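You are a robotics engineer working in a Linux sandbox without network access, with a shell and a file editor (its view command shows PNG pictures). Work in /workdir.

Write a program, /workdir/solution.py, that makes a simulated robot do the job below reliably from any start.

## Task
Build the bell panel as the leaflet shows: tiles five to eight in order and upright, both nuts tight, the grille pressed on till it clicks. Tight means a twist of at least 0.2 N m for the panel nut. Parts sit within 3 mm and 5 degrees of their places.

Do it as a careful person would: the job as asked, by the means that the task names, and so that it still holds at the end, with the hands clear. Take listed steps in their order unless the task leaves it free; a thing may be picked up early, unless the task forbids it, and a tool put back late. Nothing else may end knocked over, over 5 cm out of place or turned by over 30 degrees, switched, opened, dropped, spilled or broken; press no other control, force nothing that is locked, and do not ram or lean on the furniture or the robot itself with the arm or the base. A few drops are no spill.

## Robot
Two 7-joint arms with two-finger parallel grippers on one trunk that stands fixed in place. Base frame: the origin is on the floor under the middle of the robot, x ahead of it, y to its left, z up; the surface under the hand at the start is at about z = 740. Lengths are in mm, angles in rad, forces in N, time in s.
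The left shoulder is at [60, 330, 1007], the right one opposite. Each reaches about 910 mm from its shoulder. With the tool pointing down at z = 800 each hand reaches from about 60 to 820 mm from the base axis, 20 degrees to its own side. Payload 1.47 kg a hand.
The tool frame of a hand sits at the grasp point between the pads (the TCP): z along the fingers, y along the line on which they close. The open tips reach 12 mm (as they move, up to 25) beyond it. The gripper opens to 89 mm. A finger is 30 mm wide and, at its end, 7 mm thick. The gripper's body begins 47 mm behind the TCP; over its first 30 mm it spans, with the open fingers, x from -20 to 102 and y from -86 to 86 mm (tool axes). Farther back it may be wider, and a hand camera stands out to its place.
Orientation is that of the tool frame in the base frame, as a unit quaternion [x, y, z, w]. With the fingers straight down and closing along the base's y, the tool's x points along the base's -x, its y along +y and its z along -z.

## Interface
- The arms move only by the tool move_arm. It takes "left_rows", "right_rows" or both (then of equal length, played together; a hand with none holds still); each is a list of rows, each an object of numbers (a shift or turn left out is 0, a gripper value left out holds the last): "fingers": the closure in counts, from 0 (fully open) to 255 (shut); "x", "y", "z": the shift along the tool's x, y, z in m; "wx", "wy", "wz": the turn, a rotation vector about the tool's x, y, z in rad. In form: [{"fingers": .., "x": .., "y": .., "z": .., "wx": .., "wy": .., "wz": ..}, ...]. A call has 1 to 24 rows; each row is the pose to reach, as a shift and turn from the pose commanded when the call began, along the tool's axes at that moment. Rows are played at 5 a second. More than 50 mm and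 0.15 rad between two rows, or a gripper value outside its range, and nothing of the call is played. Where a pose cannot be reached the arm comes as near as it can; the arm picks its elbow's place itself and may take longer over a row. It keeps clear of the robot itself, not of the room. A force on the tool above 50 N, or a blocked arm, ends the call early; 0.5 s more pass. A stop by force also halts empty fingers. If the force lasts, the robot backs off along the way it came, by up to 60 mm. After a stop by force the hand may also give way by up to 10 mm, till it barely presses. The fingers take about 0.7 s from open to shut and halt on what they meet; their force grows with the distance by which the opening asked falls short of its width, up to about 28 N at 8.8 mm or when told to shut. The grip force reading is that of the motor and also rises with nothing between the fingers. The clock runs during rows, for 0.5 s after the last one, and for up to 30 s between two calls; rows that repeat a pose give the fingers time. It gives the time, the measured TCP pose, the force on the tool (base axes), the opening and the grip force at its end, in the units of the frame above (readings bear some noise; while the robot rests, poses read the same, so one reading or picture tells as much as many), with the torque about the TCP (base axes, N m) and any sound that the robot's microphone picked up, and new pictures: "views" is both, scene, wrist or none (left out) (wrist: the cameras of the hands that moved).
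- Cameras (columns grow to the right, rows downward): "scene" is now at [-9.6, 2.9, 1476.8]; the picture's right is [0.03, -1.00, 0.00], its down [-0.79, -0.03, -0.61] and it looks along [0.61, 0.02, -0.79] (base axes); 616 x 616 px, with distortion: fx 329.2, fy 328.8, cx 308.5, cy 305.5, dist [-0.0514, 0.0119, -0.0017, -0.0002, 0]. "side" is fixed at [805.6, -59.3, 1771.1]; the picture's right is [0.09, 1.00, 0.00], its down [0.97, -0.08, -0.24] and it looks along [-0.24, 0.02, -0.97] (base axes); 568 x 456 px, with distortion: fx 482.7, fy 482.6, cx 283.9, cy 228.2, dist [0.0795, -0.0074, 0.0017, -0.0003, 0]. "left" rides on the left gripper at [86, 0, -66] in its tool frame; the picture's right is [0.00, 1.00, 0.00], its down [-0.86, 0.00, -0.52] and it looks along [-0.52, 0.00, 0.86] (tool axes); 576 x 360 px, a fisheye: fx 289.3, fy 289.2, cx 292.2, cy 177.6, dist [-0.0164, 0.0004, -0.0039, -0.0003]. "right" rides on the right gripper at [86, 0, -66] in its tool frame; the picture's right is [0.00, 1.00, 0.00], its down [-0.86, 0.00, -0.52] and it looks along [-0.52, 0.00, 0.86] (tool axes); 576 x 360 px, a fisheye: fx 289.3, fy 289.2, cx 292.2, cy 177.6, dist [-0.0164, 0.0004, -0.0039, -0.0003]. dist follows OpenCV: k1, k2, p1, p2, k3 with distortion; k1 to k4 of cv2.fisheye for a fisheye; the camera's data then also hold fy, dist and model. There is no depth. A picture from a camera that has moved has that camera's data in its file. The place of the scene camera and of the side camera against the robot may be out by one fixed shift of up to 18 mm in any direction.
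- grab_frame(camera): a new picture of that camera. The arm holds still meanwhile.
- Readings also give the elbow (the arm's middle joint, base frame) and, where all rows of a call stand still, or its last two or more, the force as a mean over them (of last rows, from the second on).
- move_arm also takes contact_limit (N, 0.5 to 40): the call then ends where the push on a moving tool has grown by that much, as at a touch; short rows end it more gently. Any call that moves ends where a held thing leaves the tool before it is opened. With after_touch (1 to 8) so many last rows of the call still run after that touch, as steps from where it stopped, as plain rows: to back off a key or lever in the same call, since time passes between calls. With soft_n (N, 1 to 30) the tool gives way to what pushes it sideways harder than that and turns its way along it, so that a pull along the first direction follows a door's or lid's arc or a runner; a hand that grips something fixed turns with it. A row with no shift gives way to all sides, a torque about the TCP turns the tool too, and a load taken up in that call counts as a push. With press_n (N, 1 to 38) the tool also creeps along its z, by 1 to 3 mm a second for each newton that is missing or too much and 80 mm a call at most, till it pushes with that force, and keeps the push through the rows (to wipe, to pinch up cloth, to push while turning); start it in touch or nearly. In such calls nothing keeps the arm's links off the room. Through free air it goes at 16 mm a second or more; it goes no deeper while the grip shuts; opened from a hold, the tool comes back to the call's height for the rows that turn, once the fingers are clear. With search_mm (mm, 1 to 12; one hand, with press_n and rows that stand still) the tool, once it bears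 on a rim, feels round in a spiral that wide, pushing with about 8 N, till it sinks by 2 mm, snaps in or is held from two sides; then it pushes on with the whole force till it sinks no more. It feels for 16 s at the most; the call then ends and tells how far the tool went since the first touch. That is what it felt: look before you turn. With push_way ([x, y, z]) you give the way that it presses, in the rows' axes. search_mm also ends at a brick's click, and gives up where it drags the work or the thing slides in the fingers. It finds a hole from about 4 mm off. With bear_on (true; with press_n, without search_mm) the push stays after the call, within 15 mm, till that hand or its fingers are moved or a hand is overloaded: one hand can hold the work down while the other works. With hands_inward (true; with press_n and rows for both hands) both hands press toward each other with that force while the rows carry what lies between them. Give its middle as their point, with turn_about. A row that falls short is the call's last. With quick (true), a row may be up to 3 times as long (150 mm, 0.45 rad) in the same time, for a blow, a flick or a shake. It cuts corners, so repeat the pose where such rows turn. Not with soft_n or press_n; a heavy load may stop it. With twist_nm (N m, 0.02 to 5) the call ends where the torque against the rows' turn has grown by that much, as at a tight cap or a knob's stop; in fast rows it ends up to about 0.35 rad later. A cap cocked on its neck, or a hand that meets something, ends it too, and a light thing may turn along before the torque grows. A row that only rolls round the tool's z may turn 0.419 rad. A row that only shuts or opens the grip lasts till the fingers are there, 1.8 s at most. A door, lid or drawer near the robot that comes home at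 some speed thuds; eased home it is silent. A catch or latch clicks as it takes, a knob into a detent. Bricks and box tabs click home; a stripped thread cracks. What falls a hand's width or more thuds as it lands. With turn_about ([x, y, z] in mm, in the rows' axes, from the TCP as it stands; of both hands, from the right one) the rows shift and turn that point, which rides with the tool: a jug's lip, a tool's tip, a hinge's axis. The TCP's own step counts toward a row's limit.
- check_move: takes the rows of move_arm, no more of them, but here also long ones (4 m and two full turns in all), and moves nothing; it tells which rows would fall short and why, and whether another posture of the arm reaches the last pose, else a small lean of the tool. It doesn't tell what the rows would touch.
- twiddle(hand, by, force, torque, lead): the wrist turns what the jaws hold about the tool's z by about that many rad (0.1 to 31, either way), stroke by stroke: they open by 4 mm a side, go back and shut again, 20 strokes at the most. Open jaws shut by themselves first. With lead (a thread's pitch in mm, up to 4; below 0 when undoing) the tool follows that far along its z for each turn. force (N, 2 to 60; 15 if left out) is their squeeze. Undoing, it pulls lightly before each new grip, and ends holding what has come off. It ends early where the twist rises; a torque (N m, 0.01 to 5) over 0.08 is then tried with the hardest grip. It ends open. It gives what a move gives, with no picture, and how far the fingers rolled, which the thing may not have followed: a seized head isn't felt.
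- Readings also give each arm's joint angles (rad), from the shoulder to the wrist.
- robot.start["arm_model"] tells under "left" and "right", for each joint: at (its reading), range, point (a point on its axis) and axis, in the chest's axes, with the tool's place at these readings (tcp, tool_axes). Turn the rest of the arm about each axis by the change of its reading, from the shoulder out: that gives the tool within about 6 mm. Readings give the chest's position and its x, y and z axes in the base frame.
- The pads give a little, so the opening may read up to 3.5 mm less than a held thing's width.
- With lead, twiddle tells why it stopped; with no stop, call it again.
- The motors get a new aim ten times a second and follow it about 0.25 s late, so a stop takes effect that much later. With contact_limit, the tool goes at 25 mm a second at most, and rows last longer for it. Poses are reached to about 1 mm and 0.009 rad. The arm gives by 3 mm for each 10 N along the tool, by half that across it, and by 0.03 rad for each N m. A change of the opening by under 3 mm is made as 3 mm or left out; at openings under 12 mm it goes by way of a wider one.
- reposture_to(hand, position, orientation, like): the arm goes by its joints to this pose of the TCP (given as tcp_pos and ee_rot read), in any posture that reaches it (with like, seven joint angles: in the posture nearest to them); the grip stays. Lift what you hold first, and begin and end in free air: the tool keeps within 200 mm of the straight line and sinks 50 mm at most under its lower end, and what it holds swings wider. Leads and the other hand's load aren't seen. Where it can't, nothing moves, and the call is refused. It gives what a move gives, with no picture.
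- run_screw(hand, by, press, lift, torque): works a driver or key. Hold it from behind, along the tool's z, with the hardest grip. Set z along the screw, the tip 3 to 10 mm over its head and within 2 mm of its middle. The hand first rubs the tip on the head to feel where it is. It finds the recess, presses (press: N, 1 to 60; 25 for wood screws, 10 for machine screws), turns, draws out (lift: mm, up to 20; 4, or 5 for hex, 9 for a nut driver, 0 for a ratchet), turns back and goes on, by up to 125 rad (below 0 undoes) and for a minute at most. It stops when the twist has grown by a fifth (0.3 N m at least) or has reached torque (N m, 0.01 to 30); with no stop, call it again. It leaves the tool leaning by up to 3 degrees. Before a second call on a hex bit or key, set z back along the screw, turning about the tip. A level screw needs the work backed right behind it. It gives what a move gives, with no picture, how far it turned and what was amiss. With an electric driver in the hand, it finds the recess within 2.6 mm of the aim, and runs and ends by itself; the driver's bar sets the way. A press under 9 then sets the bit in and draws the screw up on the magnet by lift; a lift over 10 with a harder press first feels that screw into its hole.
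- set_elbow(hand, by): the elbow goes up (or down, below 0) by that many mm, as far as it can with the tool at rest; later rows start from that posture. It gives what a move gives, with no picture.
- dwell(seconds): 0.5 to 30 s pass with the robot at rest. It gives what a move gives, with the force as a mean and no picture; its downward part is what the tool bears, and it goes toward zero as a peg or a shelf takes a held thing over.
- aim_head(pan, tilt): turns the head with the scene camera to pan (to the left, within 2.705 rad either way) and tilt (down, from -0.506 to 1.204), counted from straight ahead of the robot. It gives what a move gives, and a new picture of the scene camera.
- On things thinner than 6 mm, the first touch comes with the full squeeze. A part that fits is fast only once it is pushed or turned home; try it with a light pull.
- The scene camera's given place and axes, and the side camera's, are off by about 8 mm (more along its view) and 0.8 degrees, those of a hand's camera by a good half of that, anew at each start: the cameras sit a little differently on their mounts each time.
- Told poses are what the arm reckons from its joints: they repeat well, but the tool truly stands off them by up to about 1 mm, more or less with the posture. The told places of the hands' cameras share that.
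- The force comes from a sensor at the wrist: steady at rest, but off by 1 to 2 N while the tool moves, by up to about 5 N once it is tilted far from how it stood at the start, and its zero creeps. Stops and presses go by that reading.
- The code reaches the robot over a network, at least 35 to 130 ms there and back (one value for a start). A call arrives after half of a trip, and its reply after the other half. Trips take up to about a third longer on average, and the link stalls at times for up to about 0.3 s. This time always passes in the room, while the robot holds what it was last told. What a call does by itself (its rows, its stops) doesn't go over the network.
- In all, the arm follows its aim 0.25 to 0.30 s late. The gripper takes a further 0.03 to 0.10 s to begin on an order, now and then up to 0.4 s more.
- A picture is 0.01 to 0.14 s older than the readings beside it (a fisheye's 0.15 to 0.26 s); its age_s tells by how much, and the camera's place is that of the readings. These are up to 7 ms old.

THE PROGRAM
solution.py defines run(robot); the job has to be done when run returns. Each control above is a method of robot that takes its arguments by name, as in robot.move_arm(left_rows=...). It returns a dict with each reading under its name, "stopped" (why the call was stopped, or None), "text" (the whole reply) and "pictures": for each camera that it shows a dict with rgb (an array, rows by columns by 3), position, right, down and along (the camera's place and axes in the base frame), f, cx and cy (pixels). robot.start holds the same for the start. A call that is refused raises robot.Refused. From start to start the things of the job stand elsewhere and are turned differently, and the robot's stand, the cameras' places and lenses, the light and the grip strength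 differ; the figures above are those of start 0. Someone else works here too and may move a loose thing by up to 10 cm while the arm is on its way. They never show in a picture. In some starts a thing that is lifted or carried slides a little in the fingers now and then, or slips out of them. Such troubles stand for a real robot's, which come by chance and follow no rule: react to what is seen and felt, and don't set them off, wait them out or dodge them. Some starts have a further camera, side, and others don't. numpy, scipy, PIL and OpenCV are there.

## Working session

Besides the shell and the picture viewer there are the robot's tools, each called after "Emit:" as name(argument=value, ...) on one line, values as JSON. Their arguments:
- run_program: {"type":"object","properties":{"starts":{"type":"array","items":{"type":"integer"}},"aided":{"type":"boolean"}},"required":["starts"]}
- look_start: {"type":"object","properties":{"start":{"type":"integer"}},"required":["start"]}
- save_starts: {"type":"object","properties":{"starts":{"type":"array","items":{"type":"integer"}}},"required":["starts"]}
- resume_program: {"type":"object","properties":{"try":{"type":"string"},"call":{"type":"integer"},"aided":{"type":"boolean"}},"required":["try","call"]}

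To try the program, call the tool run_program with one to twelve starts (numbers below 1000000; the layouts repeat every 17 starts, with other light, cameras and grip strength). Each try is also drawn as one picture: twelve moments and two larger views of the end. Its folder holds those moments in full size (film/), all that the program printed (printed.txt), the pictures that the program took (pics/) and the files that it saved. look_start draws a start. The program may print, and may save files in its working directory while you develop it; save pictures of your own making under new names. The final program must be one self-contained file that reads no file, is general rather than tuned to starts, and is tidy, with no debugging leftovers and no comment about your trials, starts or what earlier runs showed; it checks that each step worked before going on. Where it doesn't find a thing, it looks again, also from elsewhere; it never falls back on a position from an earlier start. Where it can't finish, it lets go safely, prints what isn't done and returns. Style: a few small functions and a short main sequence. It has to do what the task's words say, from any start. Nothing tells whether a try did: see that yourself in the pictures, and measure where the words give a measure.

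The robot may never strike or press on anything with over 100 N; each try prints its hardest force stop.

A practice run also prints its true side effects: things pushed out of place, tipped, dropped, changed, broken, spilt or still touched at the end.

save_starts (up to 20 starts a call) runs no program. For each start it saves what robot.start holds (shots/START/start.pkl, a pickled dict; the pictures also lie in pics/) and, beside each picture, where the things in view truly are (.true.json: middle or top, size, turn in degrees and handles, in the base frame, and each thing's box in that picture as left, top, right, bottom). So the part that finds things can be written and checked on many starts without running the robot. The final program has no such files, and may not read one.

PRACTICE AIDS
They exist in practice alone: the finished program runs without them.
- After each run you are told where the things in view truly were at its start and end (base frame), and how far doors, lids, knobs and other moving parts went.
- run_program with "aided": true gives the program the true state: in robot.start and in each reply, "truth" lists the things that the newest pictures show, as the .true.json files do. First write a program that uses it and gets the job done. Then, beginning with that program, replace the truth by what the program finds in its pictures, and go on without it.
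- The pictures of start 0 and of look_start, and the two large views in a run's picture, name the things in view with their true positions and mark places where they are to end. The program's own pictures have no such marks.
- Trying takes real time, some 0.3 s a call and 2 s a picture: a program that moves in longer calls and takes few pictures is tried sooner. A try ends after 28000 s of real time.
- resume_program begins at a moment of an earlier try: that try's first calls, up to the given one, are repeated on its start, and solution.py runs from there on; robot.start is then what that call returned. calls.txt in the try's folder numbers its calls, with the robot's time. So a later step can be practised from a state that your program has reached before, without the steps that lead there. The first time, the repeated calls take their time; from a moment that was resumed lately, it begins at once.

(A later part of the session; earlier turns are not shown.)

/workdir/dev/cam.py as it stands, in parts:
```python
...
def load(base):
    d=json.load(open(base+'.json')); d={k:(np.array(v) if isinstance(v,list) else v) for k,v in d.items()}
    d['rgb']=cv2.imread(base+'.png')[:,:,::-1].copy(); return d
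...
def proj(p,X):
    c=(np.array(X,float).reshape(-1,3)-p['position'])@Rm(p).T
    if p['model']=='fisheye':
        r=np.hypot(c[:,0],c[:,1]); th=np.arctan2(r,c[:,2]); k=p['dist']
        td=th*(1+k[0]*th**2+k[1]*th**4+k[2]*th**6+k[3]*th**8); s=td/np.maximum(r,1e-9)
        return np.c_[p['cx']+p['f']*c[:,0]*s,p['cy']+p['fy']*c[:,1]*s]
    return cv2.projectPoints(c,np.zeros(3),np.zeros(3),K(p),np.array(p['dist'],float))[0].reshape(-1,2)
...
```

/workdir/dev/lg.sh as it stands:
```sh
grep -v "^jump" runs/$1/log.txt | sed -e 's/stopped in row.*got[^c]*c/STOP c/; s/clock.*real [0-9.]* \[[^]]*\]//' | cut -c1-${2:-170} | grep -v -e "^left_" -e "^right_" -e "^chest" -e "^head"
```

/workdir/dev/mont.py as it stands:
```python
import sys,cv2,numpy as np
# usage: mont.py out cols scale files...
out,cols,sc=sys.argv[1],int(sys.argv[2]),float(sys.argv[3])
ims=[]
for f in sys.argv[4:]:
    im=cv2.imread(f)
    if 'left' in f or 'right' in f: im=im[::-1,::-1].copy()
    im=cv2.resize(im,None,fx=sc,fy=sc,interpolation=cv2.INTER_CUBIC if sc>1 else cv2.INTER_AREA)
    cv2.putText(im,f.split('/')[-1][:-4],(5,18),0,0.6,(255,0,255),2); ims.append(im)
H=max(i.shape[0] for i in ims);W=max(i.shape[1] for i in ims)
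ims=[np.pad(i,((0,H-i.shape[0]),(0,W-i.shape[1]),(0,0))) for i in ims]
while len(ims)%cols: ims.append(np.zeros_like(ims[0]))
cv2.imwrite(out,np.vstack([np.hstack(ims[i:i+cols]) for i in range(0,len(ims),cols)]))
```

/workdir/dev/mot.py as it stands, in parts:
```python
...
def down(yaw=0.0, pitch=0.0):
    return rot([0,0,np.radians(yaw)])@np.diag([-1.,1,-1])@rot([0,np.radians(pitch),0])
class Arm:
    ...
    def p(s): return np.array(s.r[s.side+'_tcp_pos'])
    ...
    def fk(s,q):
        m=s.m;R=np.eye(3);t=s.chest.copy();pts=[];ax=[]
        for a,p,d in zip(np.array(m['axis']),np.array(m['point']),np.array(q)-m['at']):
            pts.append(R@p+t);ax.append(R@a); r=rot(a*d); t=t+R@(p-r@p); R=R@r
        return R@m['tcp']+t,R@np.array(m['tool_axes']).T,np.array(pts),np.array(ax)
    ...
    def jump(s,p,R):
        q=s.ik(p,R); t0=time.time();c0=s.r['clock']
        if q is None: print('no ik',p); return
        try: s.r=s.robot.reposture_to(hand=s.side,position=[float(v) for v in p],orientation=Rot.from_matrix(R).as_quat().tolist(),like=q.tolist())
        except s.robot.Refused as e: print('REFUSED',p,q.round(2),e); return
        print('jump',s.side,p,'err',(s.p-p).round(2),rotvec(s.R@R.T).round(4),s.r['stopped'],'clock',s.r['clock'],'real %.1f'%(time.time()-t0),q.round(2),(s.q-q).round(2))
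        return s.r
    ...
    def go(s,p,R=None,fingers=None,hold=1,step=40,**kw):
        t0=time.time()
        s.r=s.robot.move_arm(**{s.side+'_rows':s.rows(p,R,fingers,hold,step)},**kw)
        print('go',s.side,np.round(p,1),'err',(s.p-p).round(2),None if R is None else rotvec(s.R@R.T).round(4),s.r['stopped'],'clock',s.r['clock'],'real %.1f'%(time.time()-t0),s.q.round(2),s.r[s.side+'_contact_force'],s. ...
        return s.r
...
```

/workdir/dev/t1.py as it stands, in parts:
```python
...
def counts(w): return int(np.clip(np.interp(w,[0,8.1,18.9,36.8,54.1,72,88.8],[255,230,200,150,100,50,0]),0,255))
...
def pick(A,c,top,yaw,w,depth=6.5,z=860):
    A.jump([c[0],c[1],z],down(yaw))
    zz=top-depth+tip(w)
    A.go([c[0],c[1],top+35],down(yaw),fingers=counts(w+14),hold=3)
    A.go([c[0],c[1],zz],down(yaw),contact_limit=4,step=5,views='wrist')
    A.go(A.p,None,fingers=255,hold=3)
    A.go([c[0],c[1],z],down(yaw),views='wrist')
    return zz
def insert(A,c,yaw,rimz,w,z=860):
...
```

```bash
cd /workdir; for d in runs/006_*; do echo $d $(stat -c %y $d/pics/000_left.png $d/log.pkl $d/film.png| cut -c12-19); done; cat > solution.py <<'E'
import sys; sys.path.insert(0,'/workdir/dev')
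from t1 import *
def run(robot):
    print([l for l in robot.start['text'].split('\n') if 'hardest' in l], [k for k in robot.start if not k.startswith(('left','right'))])
    r=robot.dwell(seconds=0.5)
    print([l for l in r['text'].split('\n') if 'hardest' in l])
E
grep -n "" runs/008_start0/calls.txt | sed -n '60,92p' | tr '\n' ';'; grep "^jump" runs/008_start0/log.txt | cut -c1-200
```

```text
runs/006_start17 00:00:00 10:30:19 00:00:00
runs/006_start18 00:00:00 10:30:23 00:00:00
runs/006_start19 00:00:00 10:30:17 00:00:00
runs/006_start20 00:00:00 10:30:37 00:00:00
runs/006_start21 00:00:00 10:30:42 00:00:00
runs/006_start22 00:00:00 10:30:19 00:00:00
60:60 130.0 s move_arm;61:61 131.6 s move_arm;62:62 132.8 s move_arm;63:63 139.4 s reposture_to;64:64 141.0 s move_arm;65:65 142.7 s move_arm;66:66 144.4 s move_arm;67:67 145.8 s move_arm;68:68 147.8 s reposture_to;69:69 149.8 s move_arm;70:70 152.2 s move_arm;71:71 154.2 s move_arm;72:72 155.4 s move_arm;73:73 156.9 s reposture_to;74:74 160.1 s move_arm;75:75 161.7 s move_arm;76:76 163.3 s move_arm;77:77 164.5 s move_arm;78:78 167.7 s reposture_to;79:79 168.9 s move_arm;80:80 170.8 s move_arm;81:81 172.4 s move_arm;82:82 173.6 s move_arm;83:83 174.9 s reposture_to;84:84 176.6 s move_arm;85:85 178.1 s move_arm;86:86 179.9 s move_arm;87:87 181.3 s move_arm;88:88 182.7 s reposture_to;89:89 183.8 s move_arm;90:90 185.8 s move_arm;91:91 187.4 s move_arm;92:92 188.6 s move_arm;jump left [290, 320, 1000] err [-0.6  0.2 -0.2] [-0.0007 -0.0027  0.0045] None clock 2.0 real 1.7 [ 0.04 -0.9   0.    2.65  0.    1.39 -2.05] [-0.03 -0.01  0.02  0.    0.02  0.   -0.02]
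jump right [629.0, -231.0, 860] err [ 0.2  0.2 -0.2] [ 0.     0.004 -0.004] None clock 4.2 real 1.8 [ 0.17  0.47  0.    1.73 -0.    0.94 -2.97] [-0.01  0.    0.01 -0.   -0.    0.01  0.01]
jump right [579.0, 0.0, 860] err [ 0.7 -0.7 -0.2] [0.    0.    0.002] None clock 12.3 real 2.8 [ 0.57  0.59  0.    1.53 -0.    1.02 -2.58] [ 0.    0.   -0.   -0.    0.   -0.   -0.01]
jump right [634.0, -379.0, 860] err [-0.4  0.7  0.3] [ 0.002  -0.0003  0.0032] None clock 21.5 real 1.8 [-0.09  0.46  0.    1.74 -0.    0.94 -2.97] [-0.01 -0.    0.02 -0.   -0.01  0.    0.  ]
jump right [621.0, 0.0, 860] err [ 0.2  0.2 -0.4] [0.0014 0.0014 0.0028] None clock 34.8 real 9.0 [ 0.53  0.73  0.    1.31 -0.    1.11  2.1 ] [ 0.02  0.   -0.03 -0.    0.02  0.   -0.02]
jump right [290, -320, 1000] err [-0.1  0.   0.2] [0.001  0.0017 0.0027] None clock 46.1 real 4.3 [ 0.04 -0.9   0.    2.65 -0.    1.39 -2.05] [-0.03  0.    0.02 -0.    0.02  0.   -0.03]
jump left [383.0, 343.0, 860] err [ 0.3 -0.2 -0.5] [ 0.0007  0.0019 -0.003 ] None clock 51.9 real 4.7 [-0.04 -0.33  0.    2.71  0.    0.76  2.44] [-0.06  0.    0.06 -0.    0.03  0.   -0.02]
jump left [605.0, 90.0, 860] err [0.2 0.2 0.4] [ 0.0014 -0.0014 -0.0028] None clock 62.7 real 6.3 [ 0.41  0.53  0.    1.64  0.    0.98 -1.16] [-0.02 -0.    0.03  0.   -0.02  0.    0.01]
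jump left [497.0, 212.0, 860] err [-0.2  0.6 -0.1] [-0.0025  0.0013  0.0014] None clock 70.6 real 1.7 [ 0.26  0.09  0.    2.26  0.    0.79 -2.28] [-0.05 -0.    0.04  0.   -0.    0.   -0.  ]
jump left [605.0, 52.0, 860] err [ 0.7 -0.1  0. ] [-0.0014  0.0014 -0.0028] None clock 82.5 real 5.1 [0.47 0.58 0.   1.55 0.   1.01 2.04] [ 0.    0.   -0.01 -0.    0.01  0.   -0.01]
jump left [672.0, -8.0, 860] err [-0.2  0.1 -0.4] [ 0.0027 -0.0008 -0.0022] None clock 93.8 real 3.5 [ 0.5   0.98  0.    0.87  0.    1.29 -1.64] [-0.01 -0.    0.02  0.   -0.02  0.    0.01]
jump left [605.0, -52.0, 860] err [ 0.  -0.2  0.4] [ 0.0014 -0.0014 -0.0028] None clock 104.9 real 5.6 [0.61 0.79 0.   1.2  0.   1.15 2.18] [ 0.02 -0.   -0.02  0.    0.02 -0.   -0.01]
jump left [446.0, 166.0, 860] err [-0.2 -0.2  0.1] [ 0.      0.     -0.0023] None clock 115.4 real 3.5 [ 0.4  -0.01  0.    2.38  0.    0.76 -1.29] [-0.08 -0.    0.08  0.   -0.   -0.   -0.  ]
jump left [605.0, -90.0, 860] err [0.  0.2 0. ] [ 0.0028  0.     -0.    ] None clock 126.7 real 6.6 [0.66 0.91 0.   1.   0.   1.24 2.23] [ 0.01  0.   -0.01 -0.    0.01  0.   -0.  ]
jump left [526.0, 277.0, 860] err [-0.1  0.   0.4] [-0.002  0.     0.004] None clock 139.4 real 5.2 [ 0.11  0.14  0.    2.2   0.    0.8  -3.03] [-0.05 -0.    0.05 -0.   -0.01  0.    0.01]
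jump left [563.0, 90.0, 860] err [-0.2  1.7 -0.4] [-0.002 -0.004  0.002] None clock 147.8 real 1.9 [ 0.45  0.4   0.    1.83  0.    0.91 -2.7 ] [-0.03 -0.01  0.03  0.01 -0.02 -0.01  0.01]
jump left [458.0, 303.0, 860] err [-0.6  0.1  0. ] [ 0.002  0.002 -0.002] None clock 156.9 real 1.3 [ 0.07 -0.07  0.    2.46  0.    0.76 -3.07] [ 0.07 -0.   -0.07  0.   -0.01  0.    0.01]
jump left [563.0, 52.0, 860] err [ 0.7 -0.4  0. ] [-0.002 -0.002 -0.002] None clock 167.7 real 4.2 [ 0.5   0.46  0.    1.74  0.    0.94 -2.64] [-0.03  0.    0.04 -0.   -0.02 -0.    0.01]
jump left [646.0, 239.0, 860] err [ 0.4  0.6 -0.4] [0.002 0.002 0.004] None clock 174.9 real 1.1 [ 0.15  0.52  0.    1.65  0.    0.97 -2.99] [-0.01  0.    0.01 -0.   -0.01  0.    0.01]
jump left [563.0, -52.0, 860] err [ 0.3 -0.2 -1. ] [ 0.004  0.    -0.002] None clock 182.7 real 1.9 [ 0.65  0.65  0.    1.43  0.    1.06 -2.49] [-0.    0.    0.01 -0.   -0.01  0.    0.  ]
```

Emit:
resume_program(try="008_start0", call=92)

```text
start 0: the program ran to its end; ended at 190 s after 1 calls; force stops 0; side effects: none; picture: runs/011_start0/film.png
truly, at the start (base frame, mm): door speaker middle [629.0, -231.0, 763.0], turned 46.0 degrees; panel lamp middle [634.0, -379.0, 752.0], turned 165.0 degrees; flat five tile middle [383.0, 343.0, 763.0], turned 142.0 degrees; bell button middle [526.0, 277.0, 765.0], turned -151.0 degrees; flat six tile middle [497.0, 212.0, 763.0], turned 34.0 degrees; bell button middle [458.0, 303.0, 765.0], turned -175.0 degrees; flat seven tile middle [672.0, -8.0, 763.0], turned 57.0 degrees; bell button middle [427.0, 382.0, 750.0], turned 178.0 degrees; flat eight tile middle [446.0, 166.0, 763.0], turned 83.0 degrees; bell button middle [646.0, 239.0, 765.0],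 turned 13.0 degrees; bell face plate middle [435.0, 0.0, 768.0], turned -90.0 degrees; panel nut middle [428.0, -250.0, 758.0], turned 131.0 degrees; panel nut middle [481.0, -343.0, 758.0], turned -72.0 degrees; speaker grille middle [519.0, -206.0, 758.0], turned 178.0 degrees; brown work board middle [530.0, 0.0, 750.0], turned -90.0 degrees; bell panel case middle [585.0, 0.0, 774.0], turned -90.0 degrees
truly, at the end (base frame, mm): door speaker middle [579.0, 0.0, 775.0], turned 46.0 degrees; panel lamp middle [621.0, 0.0, 775.0], turned -90.0 degrees; flat five tile middle [606.0, 89.0, 775.0], turned -90.0 degrees; bell button middle [525.0, 277.0, 765.0], turned -148.0 degrees; flat six tile middle [435.0, 203.0, 763.0], turned 34.0 degrees; bell button middle [562.0, 52.0, 777.0], turned -175.0 degrees; flat seven tile middle [605.0, -53.0, 775.0], turned -90.0 degrees; bell button middle [427.0, 382.0, 750.0], turned 178.0 degrees; flat eight tile middle [605.0, -90.0, 775.0], turned -90.0 degrees; bell button middle [562.0, -52.0, 777.0], turned 12.0 degrees; bell face plate middle [435.0, 0.0, 768.0], turned -90.0 degrees; panel nut middle [428.0, -250.0, 758.0], turned 131.0 degrees; panel nut middle [481.0, -343.0, 758.0], turned -72.0 degrees; speaker grille middle [519.0, -206.0, 758.0], turned 178.0 degrees; bell panel case middle [585.0, 0.0, 774.0], turned -90.0 degrees; brown work board middle [530.0, 0.0, 750.0], turned -90.0 degrees
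```

```bash
cd /workdir; cat runs/011_start0/log.txt; grep -n "^go left \[458" runs/008_start0/log.txt | cut -c1-220; python - <<'E'
import sys,pickle; sys.path.insert(0,'dev')
from mot import *
class Rb: start=pickle.load(open('shots/0/start.pkl','rb'))
A=Arm(Rb,'left')
import re
for l in open('runs/008_start0/log.txt'):
    if l.startswith('go left [458'):
        q=np.array(re.search(r'real [0-9.]* \[([^]]*)\]',l).group(1).split(),float); t,R,pts,ax=A.fk(q); print(q,pts[3:].round(0).tolist())
E
python dev/mont.py pics/m0.png 2 1 start0/pics/000_scene.png runs/011_start0/film.png; ls runs/008_start0/film
```

```text
['hardest press of base, trunk or arm so far: 45 N'] ['stopped', 'text', 'clock', 'chest position', 'chest axes', 'head pan, tilt', 'hardest press of base, trunk or arm so far', 'pictures', 'arm_model']
['hardest press of base, trunk or arm so far: 45 N']
89:go left [458. 303. 812.] err [ 0.4 -0.6  0.3] [ 0.    -0.002 -0.004] None clock 160.1 real 2.6 [ 1.71 -0.69 -1.64  2.42 -0.93  0.92 -2.4 ] [-0.1, 0.0, -0.3] 29.9
90:go left [458.  303.  795.6] err [0.5  3.   1.12] [ 0.008 -0.004  0.01 ] None clock 161.7 real 2.0 [ 1.76 -0.69 -1.71  2.43 -0.97  0.88 -2.38] [0.2, -0.1, -0.1] 29.9
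91:go left [458.5 306.  796.7] err [-0.1  0.3  0.3] None None clock 163.3 real 3.1 [ 1.76 -0.69 -1.71  2.42 -0.97  0.88 -2.38] [-0.1, -0.6, 1.5] 16.1
92:go left [458. 303. 860.] err [ 0.2 -2.6 -1. ] [-0.01   0.    -0.006] None clock 164.5 real 2.5 [ 1.59 -0.7  -1.45  2.4  -0.83  1.03 -2.46] [0.1, -0.1, -0.4] 16.1
[ 1.71 -0.69 -1.64  2.42 -0.93  0.92 -2.4 ] [[138.0, 510.0, 1231.0], [403.0, 356.0, 1059.0], [403.0, 356.0, 1059.0], [459.0, 306.0, 962.0]]
[ 1.76 -0.69 -1.71  2.43 -0.97  0.88 -2.38] [[147.0, 509.0, 1228.0], [402.0, 356.0, 1042.0], [402.0, 356.0, 1042.0], [457.0, 304.0, 945.0]]
[ 1.76 -0.69 -1.71  2.42 -0.97  0.88 -2.38] [[147.0, 509.0, 1228.0], [405.0, 357.0, 1044.0], [405.0, 357.0, 1044.0], [461.0, 306.0, 947.0]]
[ 1.59 -0.7  -1.45  2.4  -0.83  1.03 -2.46] [[116.0, 513.0, 1235.0], [399.0, 352.0, 1105.0], [399.0, 352.0, 1105.0], [457.0, 303.0, 1008.0]]
00_0s.png
01_18s.png
02_28s.png
03_46s.png
04_58s.png
05_76s.png
06_88s.png
07_106s.png
08_122s.png
09_148s.png
10_168s.png
11_189s.png
```

```bash
cd /workdir; grep -A2 "^jump" runs/008_start0/log.txt | grep -v "^--" | sed -e 's/err.*real [0-9.]*//' | cut -c1-110 | awk 'NR%3!=2' | paste - - | awk '{print}' | sed -e 's/\]  *\[/] [/g' | cut -c1-200 | grep -e "-2.[6-9]" -e "-3"; cat > solution.py <<'E'
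import sys; sys.path.insert(0,'/workdir/dev')
from t1 import *
def run(robot):
    L,R=Arm(robot,'left'),Arm(robot,'right')
    zz=pick(R,[519,-206],764,90,56,depth=8)
    d=np.array([579.,0]); rim=zz-752+792
    R.jump([*d,860],down(0)); R.go([*d,rim+4],down(0),hold=2,views='wrist')
    R.go([*d,rim-17],down(0),contact_limit=4,step=3,views='wrist'); print('  SUNK',rim-R.p[2])
    R.go(R.p,None,fingers=counts(64),hold=3,views='wrist'); R.go(R.p+[0,0,30],views='wrist')
    R.go(R.p,None,fingers=counts(20),hold=5)
    R.go([*d,810],down(0),contact_limit=4,step=4,views='wrist'); print('top',R.p[2]-25.2)
    for n in (10,18,26,35):
        R.r=r=robot.move_arm(right_rows=[dict(z=0.)]*8,press_n=n); print(n,r['text'],{k:v for k,v in r.items() if not k.startswith(('left','right','chest','text'))}); print('top',R.p[2]-25.2,r['right_contact_force'])
    R.go(R.p+[0,0,20]); R.go([*d,810],down(0),contact_limit=4,step=4,views='wrist'); print('top',R.p[2]-25.2)
    R.go(R.p+[0,0,40],fingers=0,hold=4,views='wrist')
E
```

```text
jump left [290, 320, 1000] [ 0.04 -0.9   0.    2.65  0.    1.39 -2.05] [-0.03 -0.01  0.02  0.    0.02  0.   -	jump right [629.0, -231.0, 860] [ 0.17  0.47  0.    1.73 -0.    0.94 -2.97] [-0.01  0.    
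go right [ 629. -231.  809.] [ 0.16  0.54  0.02  1.78 -0.01  0.82 -2.96] [-0.1, -0.2, 0.2] 54.1	jump right [579.0, 0.0, 860] [ 0.57  0.59  0.    1.53 -0.    1.02 -2.58] [ 0.    0.   -0.   -0.    0.   
go right [579.    0.  819.6] [ 0.56  0.65  0.    1.57 -0.    0.93 -2.57] [0.1, 0.1, -0.4] 40.0	jump right [634.0, -379.0, 860] [-0.09  0.46  0.    1.74 -0.    0.94 -2.97] [-0.01 -0.    0.02 -0.   -0.0
go right [ 634. -379.  798.] [-0.1   0.56  0.02  1.77 -0.01  0.8  -2.95] [0.2, -0.3, 0.0] 26.5	jump right [621.0, 0.0, 860] [ 0.53  0.73  0.    1.31 -0.    1.11  2.1 ] [ 0.02  0.   -0.03 -0.    0.02  
go right [621.    0.  821.5] [ 0.56  0.77 -0.03  1.35  0.02  1.02  2.09] [0.0, -0.3, 0.1] 12.0	jump right [290, -320, 1000] [ 0.04 -0.9   0.    2.65 -0.    1.39 -2.05] [-0.03  0.    0.02 -0.    0.02  
go left [605.  -90.  795.6] [ 0.67  0.96 -0.02  1.06  0.01  1.12  2.22] [-0.1, 0.1, 0.7] 20.0	go left [526. 277. 812.] [ 0.06  0.24  0.06  2.23 -0.02  0.67 -3.02] [0.0, 0.0, -0.1] 30.8
go left [526.  277.  795.6] [ 0.06  0.28  0.05  2.24 -0.04  0.63 -3.  ] [0.1, -0.3, -0.1] 30.8	go left [563.   90.  824.6] [ 0.41  0.46  0.04  1.85 -0.02  0.83 -2.68] [0.1, -0.2, -0.2] 0.0
go left [563.   90.  798.6] [ 0.41  0.5   0.04  1.86 -0.04  0.78 -2.68] [0.1, -0.2, 0.1] 0.0	go left [458. 303. 812.] [ 1.71 -0.69 -1.64  2.42 -0.93  0.92 -2.4 ] [-0.1, 0.0, -0.3] 29.9
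go left [458.  303.  795.6] [ 1.76 -0.69 -1.71  2.43 -0.97  0.88 -2.38] [0.2, -0.1, -0.1] 29.9	go left [563.   52.  824.6] [ 0.47  0.51  0.04  1.78 -0.03  0.85 -2.62] [0.1, -0.2, 0.0] 16.1
go left [563.   52.  798.6] [ 0.47  0.54  0.04  1.78 -0.03  0.82 -2.62] [0.6, -0.1, 0.9] 16.1	go left [646. 239. 812.] [ 0.14  0.58  0.02  1.69 -0.01  0.87 -2.98] [0.1, 0.0, 0.0] 30.8
go left [646.  239.  795.6] [ 0.13  0.61  0.02  1.7  -0.01  0.82 -2.98] [0.1, -0.1, 0.1] 30.4	go left [563.  -52.  824.6] [ 0.64  0.69  0.02  1.47 -0.01  0.97 -2.49] [0.1, 0.1, -0.1] 15.6
```

Emit:
resume_program(try="010_start0", call=154)

```text
start 0: the program ran to its end; ended at 632 s after 19 calls; force stops 0; side effects: none; picture: runs/012_start0/film.png
truly, at the start (base frame, mm): door speaker middle [629.0, -231.0, 763.0], turned 46.0 degrees; panel lamp middle [634.0, -379.0, 752.0], turned 165.0 degrees; flat five tile middle [383.0, 343.0, 763.0], turned 142.0 degrees; bell button middle [526.0, 277.0, 765.0], turned -151.0 degrees; flat six tile middle [497.0, 212.0, 763.0], turned 34.0 degrees; bell button middle [458.0, 303.0, 765.0], turned -175.0 degrees; flat seven tile middle [672.0, -8.0, 763.0], turned 57.0 degrees; bell button middle [427.0, 382.0, 750.0], turned 178.0 degrees; flat eight tile middle [446.0, 166.0, 763.0], turned 83.0 degrees; bell button middle [646.0, 239.0, 765.0], turned 13.0 degrees; bell face plate middle [435.0, 0.0, 768.0], turned -90.0 degrees; panel nut middle [428.0, -250.0, 758.0], turned 131.0 degrees; panel nut middle [481.0, -343.0, 758.0], turned -72.0 degrees; speaker grille middle [519.0, -206.0, 758.0], turned 178.0 degrees; brown work board middle [530.0, 0.0, 750.0], turned -90.0 degrees; bell panel case middle [585.0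, 0.0, 774.0], turned -90.0 degrees
truly, at the end (base frame, mm): panel lamp middle [621.0, 0.0, 775.0], turned -90.0 degrees; flat five tile middle [605.0, 91.0, 775.0], turned -90.0 degrees; bell button middle [563.0, 90.0, 777.0], turned -148.0 degrees; flat six tile middle [605.0, 52.0, 775.0], turned -90.0 degrees; bell button middle [562.0, 52.0, 777.0], turned -175.0 degrees; flat seven tile middle [605.0, -52.0, 775.0], turned -90.0 degrees; bell button middle [427.0, 382.0, 750.0], turned 178.0 degrees; flat eight tile middle [605.0, -90.0, 775.0], turned -88.0 degrees; bell button middle [562.0, -52.0, 777.0], turned 12.0 degrees; bell face plate middle [585.0, 0.0, 784.0], turned -90.0 degrees; panel nut middle [585.0, -122.0, 786.0], turned 119.0 degrees; panel nut middle [585.0, 122.0, 786.0], turned -84.0 degrees; speaker grille middle [579.0, 0.0, 790.0], turned 87.0 degrees; bell panel case middle [585.0, 0.0, 774.0], turned -90.0 degrees; brown work board middle [530.0, 0.0, 750.0], turned -90.0 degrees; bell panel leaflet middle [908.0, -123.0, 873.0], turned -70.0 degrees
truly, parts that move: letter box door of flat 8 turns from 0 (shut) to 88 (open) degrees: 0 at the start, 0 to 0 on the way, 0 at the end; letter flap of flat 8 turns from 0 (shut) to 80 (open) degrees: -0 at the start, -0 to -0 on the way, -0 at the end
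```

```bash
cd /workdir; sh dev/lg.sh 012_start0 330 | sed 's/dict_keys.*//' | tail -50; python dev/mont.py pics/m0.png 3 1 $(ls runs/012_start0/pics/*right.png | tail -9)
```

```text
go right [ 519 -206  799] err [ 0.6  0.3 -0.4] [ 0.      0.0028 -0.0028] None  [0.4, 0.4, -0.1] 69.7
go right [ 519.  -206.   777.9] err [0.4  0.4  0.53] [-0.0014 -0.0071  0.0085] None  [0.5, 0.5, 0.0] 69.7
go right [ 519.4 -205.6  778.4] err [-0.1  0.   0.1] None None  [0.5, 0.3, -0.2] 55.9
go right [ 519 -206  860] err [ 0.5 -0.8 -0.1] [ 0.      0.     -0.0028] None  [0.5, 0.4, -0.3] 55.9
go right [579.    0.  821.9] err [-0.1   0.5   0.03] [ 0.006 -0.002  0.   ] None  [0.2, 0.6, -0.4] 55.9
go right [579.    0.  800.9] err [ 0.2   0.3  10.63] [-0.002 -0.002  0.   ] STOP  [0.5, 1.2, 0.1] 55.9
  SUNK 6.370588235294122
go right [5.792e+02 3.000e-01 8.115e+02] err [ 0.  -0.2 -0.1] None None  [0.3, 0.5, -0.2] 63.9
go right [5.792e+02 1.000e-01 8.414e+02] err [ 0.7 -0.5  0.4] None None  [0.3, 0.2, -0.2] 63.9
go right [ 5.799e+02 -4.000e-01  8.418e+02] err [-0.1 -0.1 -0.3] None None  [0.2, 0.3, -0.4] 20.7
go right [579.   0. 810.] err [ 0.1  1.3 12.8] [-0.002 -0.002  0.   ] STOP  [0.2, 0.4, 0.6] 20.7
top 797.5999999999999
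10 clock: 620.7
right joints allow a turn about the tool's z of: [6.109, -0.873]
hardest press of base, trunk or arm so far: 45 N {'stopped': None, 'clock': 620.7, 'head pan, tilt': [0.031, 0.909], 'hardest press of base, trunk or arm so far': '45 N', 'pictures': {}}
top 797.3 [-2.4, -0.9, 9.7]
18 clock: 623.6
right joints allow a turn about the tool's z of: [6.109, -0.873]
heard: snap
hardest press of base, trunk or arm so far: 45 N {'stopped': None, 'clock': 623.6, 'head pan, tilt': [0.031, 0.909], 'heard': 'snap', 'hardest press of base, trunk or arm so far': '45 N', 'pictures': {}}
top 796.0999999999999 [-6.6, -2.4, 18.5]
26 clock: 625.8
right joints allow a turn about the tool's z of: [6.109, -0.873]
hardest press of base, trunk or arm so far: 45 N {'stopped': None, 'clock': 625.8, 'head pan, tilt': [0.031, 0.909], 'hardest press of base, trunk or arm so far': '45 N', 'pictures': {}}
top 795.9 [-10.0, -4.1, 26.2]
35 clock: 628.0
right joints allow a turn about the tool's z of: [6.109, -0.873]
hardest press of base, trunk or arm so far: 45 N {'stopped': None, 'clock': 628.0, 'head pan, tilt': [0.031, 0.909], 'hardest press of base, trunk or arm so far': '45 N', 'pictures': {}}
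top 795.8 [-14.0, -6.6, 34.2]
go right [580.    3.2 841. ] err [ -0.2  -1.3 -19.5] None None  [0.1, 1.2, 4.9] 17.7
go right [579.   0. 810.] err [ 0.8  1.6 11.7] [0.002 0.002 0.004] STOP  [0.3, 1.4, 0.8] 17.7
top 796.5
go right [579.8   1.6 861.7] err [-0.1 -0.9  0.1] None None  [0.2, 0.5, -0.5] 88.8
```

View /workdir/pics/m0.png

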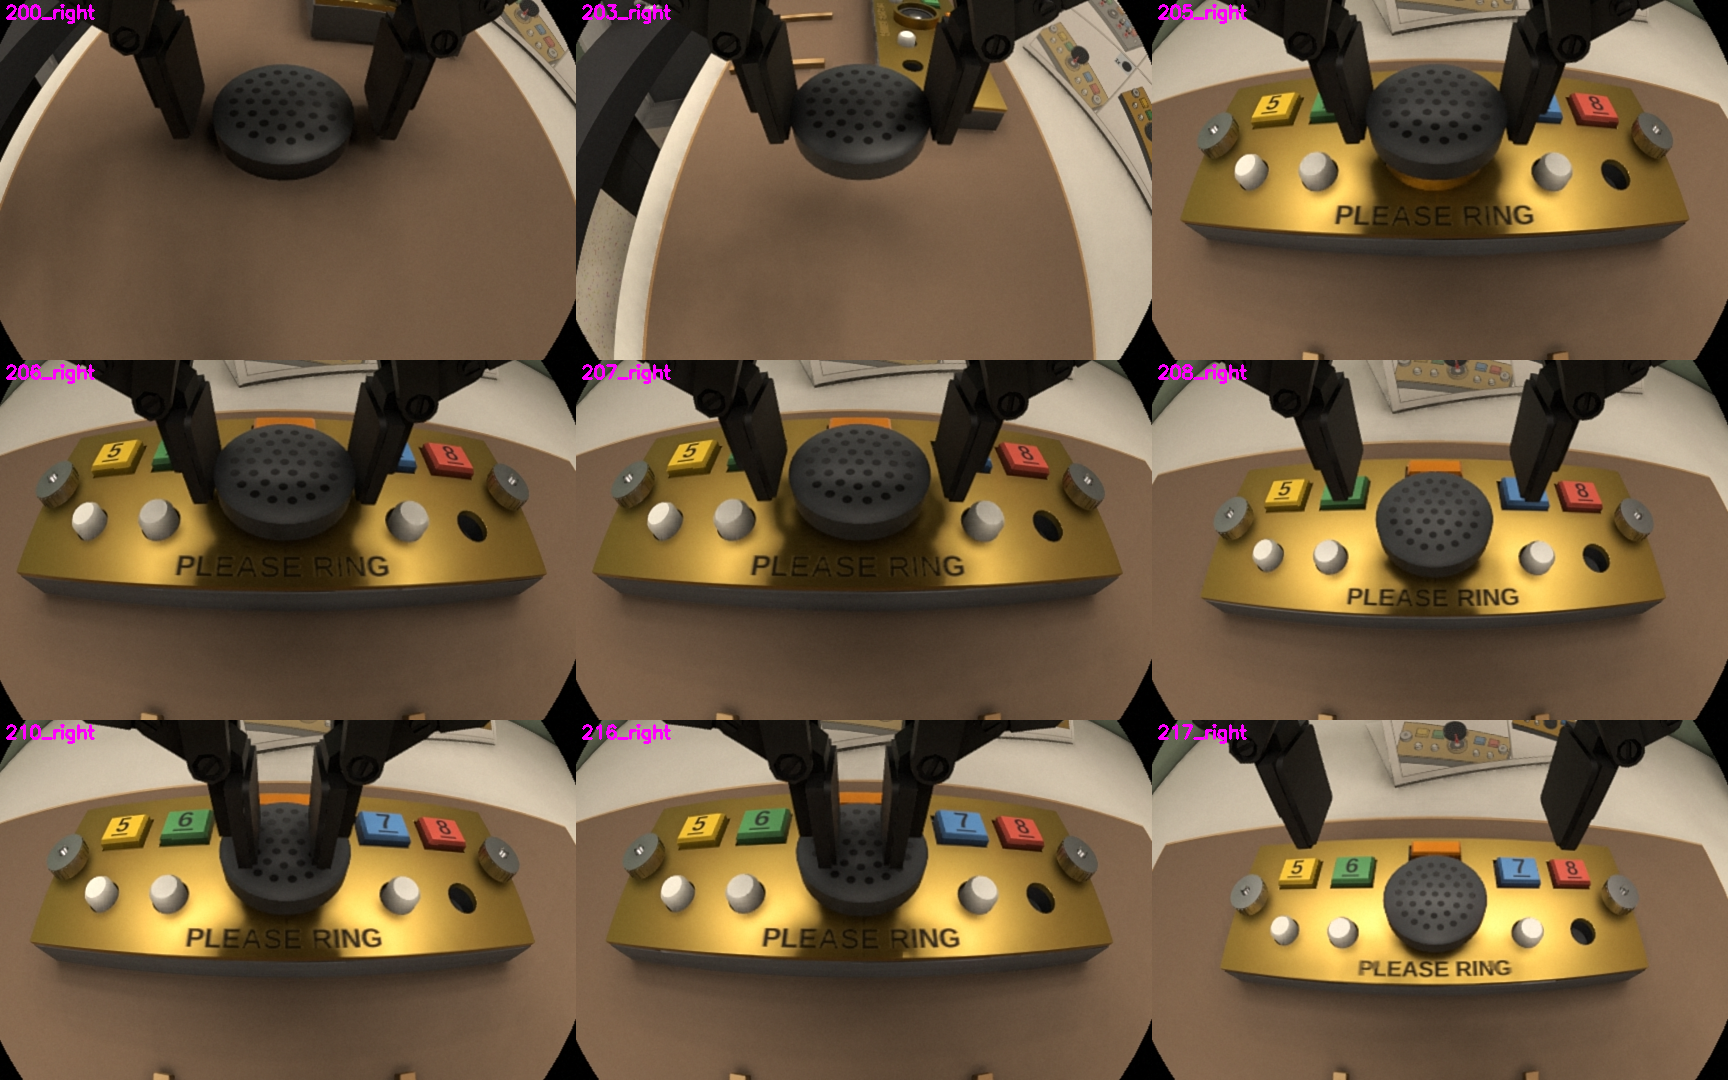

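```bash
cd /workdir; cat > dev/crops.py <<'E'
import sys,pickle; sys.path.insert(0,'/workdir/dev')
from cam import *
rows=[]
want=[(17,'five'),(21,'seven'),(19,'five'),(21,'lamp'),(17,'lamp'),(18,'button',90),(18,'nut',31),(21,'nut',90),(17,'nut',0),(19,'door sp'),(20,'grille'),(21,'button',0)]
for w in want:
    d=pickle.load(open(f'runs/006_start{w[0]}/log.pkl','rb')); ims=[];first=None
    for e in d['log']:
        t=e['tag']
        if t=='survey' or w[1] not in t['name'] or (len(w)>2 and t['tilt']!=w[2]): continue
        first=first or t
        if t!=first: continue
        p={k:(np.array(v) if isinstance(v,list) else v) for k,v in e['pic'].items()}
        u=proj(p,[t['centre']])[0]; h=50 if t['size'][0]<39 else 75
        ims.append(cv2.resize(cv2.getRectSubPix(p['rgb'][:,:,::-1].copy(),(2*h,2*h),tuple(map(float,u)))[::-1,::-1],(240,240),interpolation=cv2.INTER_CUBIC))
    rows.append(np.hstack((ims+[np.zeros((240,240,3),np.uint8)]*4)[:4]))
cv2.imwrite('pics/m0.png',np.hstack([np.vstack(rows[:6]),np.vstack(rows[6:])]))
E
python dev/crops.py
```

```text
(no output)
```

View /workdir/pics/m0.png

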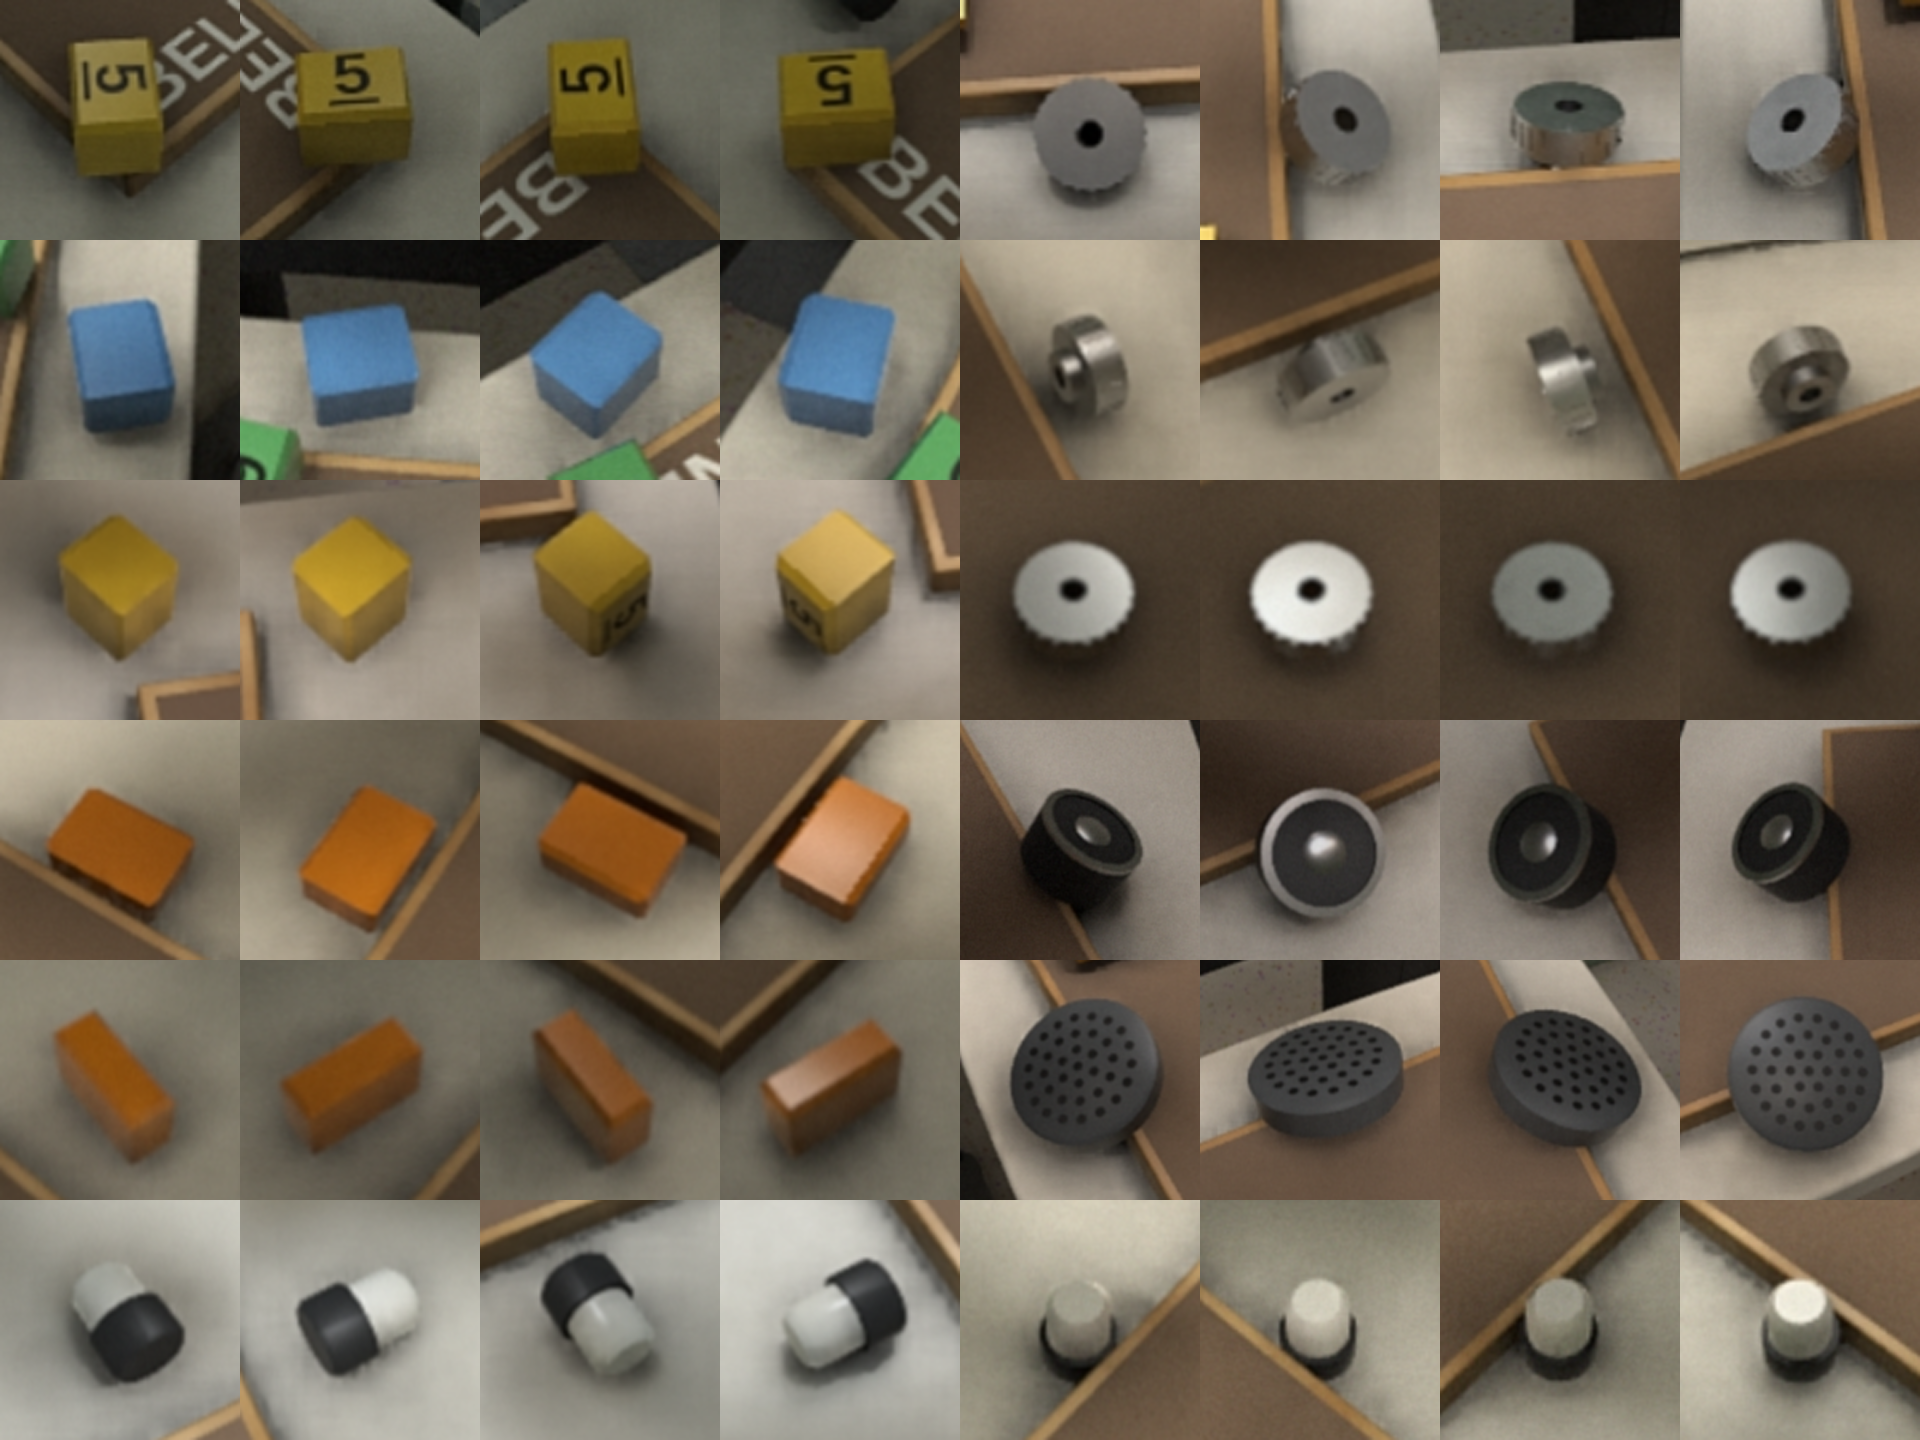

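```bash
cd /workdir; cat dev/shapes_dev.py | head -60; python - <<'E'
import sys,pickle; sys.path.insert(0,'/workdir/dev')
from cam import *
np.set_printoptions(precision=2,suppress=True,linewidth=200)
from collections import defaultdict
S=defaultdict(list)
for s in range(17,23):
    d=pickle.load(open(f'runs/006_start{s}/log.pkl','rb'))
    b=[t for t in d['T'] if 'board' in t['name']][0]['centre']
    for side in('left','right'):
        def samp(p,X):
            p={k:(np.array(v) if isinstance(v,list) else v) for k,v in p.items()}
            u=proj(p,X).round().astype(int); ok=(u[:,0]>20)&(u[:,0]<556)&(u[:,1]>0)&(u[:,1]<220)
            return p['rgb'][u[ok,1],u[ok,0]].astype(float)
        rng=np.random.default_rng(0)
        X=np.c_[b[0]+rng.uniform(-140,140,2000),b[1]+rng.choice([-1,1],2000)*rng.uniform(160,330,2000),np.full(2000,752)]
        X2=np.c_[b[0]+rng.uniform(-140,140,2000),b[1]+rng.choice([-1,1],2000)*rng.uniform(370,430,2000),np.full(2000,740)]
        sv=[e['pic'] for e in d['log'] if e['tag']=='survey' and e['side']==side]
        bm=np.median(np.vstack([samp(p,X) for p in sv]),0); tm=np.median(np.vstack([samp(p,X2) for p in sv]),0)
        print(s,side,bm,tm,bm/tm,[np.median(samp(p,X)[:,1]) for p in sv])
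        for e in d['log']:
            t=e['tag']
            if t=='survey' or e['side']!=side or t['tilt']: continue
            a=rng.uniform(0,6.28,40); r={'door':12,'speaker':15,'panel nut':8}.get(t['name'].split()[0] if t['name']!='panel nut' else t['name'],3 if 'tile' not in t['name'] else 7.5)
            X3=np.c_[t['centre'][0]+r*np.cos(a),t['centre'][1]+r*np.sin(a),np.full(40,t['foot_top_z'][1])]
            v=samp(e['pic'],X3)
            if len(v): S[t['name']].append(np.median(v,0)/tm)
for k,v in S.items():
    v=np.array(v); c=v/v.max(1,keepdims=True); print(k,len(v),np.percentile(c,[2,50,98],axis=0).ravel(),'val',np.percentile(v.max(1),[2,50,98]))
E
```

```text
from geo import *
import pickle
from scipy.spatial.transform import Rotation as Rot
data=pickle.load(open('parts4.pkl','rb'))
def side_view(key,origin,ex,ez,idx,out,half=22,s=10):
    ims=[]
    for t,p in [d for d in data if (d[0]['name'],d[0]['tilt'])==key]:
        u,v=np.meshgrid(np.arange(2*half*s),np.arange(2*half*s))
        X=np.array(origin)+np.outer(u.ravel()/s-half,ex)+np.outer(half-v.ravel()/s,ez)
        m=proj(p,X).astype(np.float32).reshape(*u.shape,2)
        im=cv2.remap(p['rgb'][:,:,::-1].copy(),m[...,0],m[...,1],cv2.INTER_CUBIC)
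        for k in range(0,2*half*s,5*s):
            for j in range(0,2*half*s,5*s): cv2.circle(im,(k+(half%5)*s,j+(half%5)*s),1,(255,0,255),-1)
        ims.append(im)
    out.append(np.hstack([ims[i] for i in idx]))
out=[]
def ax(a): a=np.radians(a);return np.array([np.cos(a),np.sin(a),0]),np.array([-np.sin(a),np.cos(a),0])
side_view(('flat five tile',0),(473,122,775),*ax(140),(0,1,2,3),out)
side_view(('flat seven tile',90),(245,176,760),*ax(-75),(0,1,2,3),out)
side_view(('panel lamp',90),(461,-416,752),*ax(-179),(0,1,2,3),out)
side_view(('panel nut',90),(604,-119,753),*ax(91),(0,1,2,3),out)
cv2.imwrite('../pics/m0.png',np.vstack(out))
17 left [67. 56. 43.] [112. 112.  98.] [0.6  0.5  0.44] [np.float64(61.0), np.float64(55.0), np.float64(57.0), np.float64(49.0)]
17 right [79. 64. 49.] [126. 121. 105.] [0.63 0.53 0.47] [np.float64(62.0), np.float64(62.0), np.float64(67.0), np.float64(67.0)]
18 left [112.  93.  76.] [189. 187. 176.] [0.59 0.5  0.43] [np.float64(97.0), np.float64(89.0), np.float64(90.0), np.float64(96.0)]
18 right [110.  89.  72.] [190. 183. 170.] [0.58 0.49 0.42] [np.float64(87.0), np.float64(90.0), np.float64(91.0), np.float64(89.0)]
19 left [104.  82.  64.] [173. 161. 145.] [0.6  0.51 0.44] [np.float64(85.0), np.float64(75.0), np.float64(80.0), np.float64(83.0)]
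19 right [103.  82.  67.] [174. 165. 158.] [0.59 0.5  0.42] [np.float64(92.0), np.float64(84.0), np.float64(70.0), np.float64(86.0)]
20 left [110.  90.  74.] [180. 175. 166.] [0.61 0.51 0.45] [np.float64(92.5), np.float64(92.0), np.float64(88.0), np.float64(85.0)]
20 right [113.  89.  70.] [188. 177. 162.] [0.6  0.5  0.43] [np.float64(87.0), np.float64(87.0), np.float64(95.0), np.float64(88.0)]
21 left [114.  93.  72.] [195. 187. 167.] [0.58 0.5  0.43] [np.float64(98.0), np.float64(88.0), np.float64(94.0), np.float64(91.0)]
21 right [120.  96.  73.] [217. 205. 180.] [0.55 0.47 0.41] [np.float64(104.0), np.float64(91.0), np.float64(100.0), np.float64(93.0)]
22 left [122. 100.  77.] [205. 200. 179.] [0.6  0.5  0.43] [np.float64(95.0), np.float64(104.0), np.float64(100.0), np.float64(108.0)]
22 right [108. 107.  93.] [180. 210. 207.] [0.6  0.51 0.45] [np.float64(113.0), np.float64(106.0), np.float64(110.5), np.float64(102.0)]
flat five tile 16 [1.   0.84 0.24 1.   0.86 0.32 1.   0.92 0.62] val [0.75 0.85 1.22]
bell button 88 [0.93 0.94 0.95 0.98 0.99 1.   1.   1.   1.  ] val [0.72 0.98 1.34]
flat six tile 12 [0.55 1.   0.64 0.62 1.   0.68 0.75 1.   0.79] val [0.51 0.65 0.85]
flat seven tile 20 [0.41 0.65 1.   0.48 0.7  1.   0.68 0.8  1.  ] val [0.58 0.8  1.14]
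flat eight tile 18 [1.   0.44 0.38 1.   0.51 0.48 1.   0.67 0.67] val [0.61 0.82 1.21]
door speaker 16 [0.89 0.84 0.73 0.96 0.94 1.   1.   0.99 1.  ] val [0.15 0.28 0.64]
panel lamp 20 [1.   0.56 0.11 1.   0.64 0.36 1.   0.82 0.73] val [0.64 0.88 1.14]
panel nut 36 [0.85 0.9  0.97 0.93 0.95 1.   1.   0.99 1.  ] val [0.43 1.04 2.05]
speaker grille 20 [0.8  0.9  1.   0.87 0.93 1.   0.91 0.96 1.  ] val [0.24 0.32 0.55]
```

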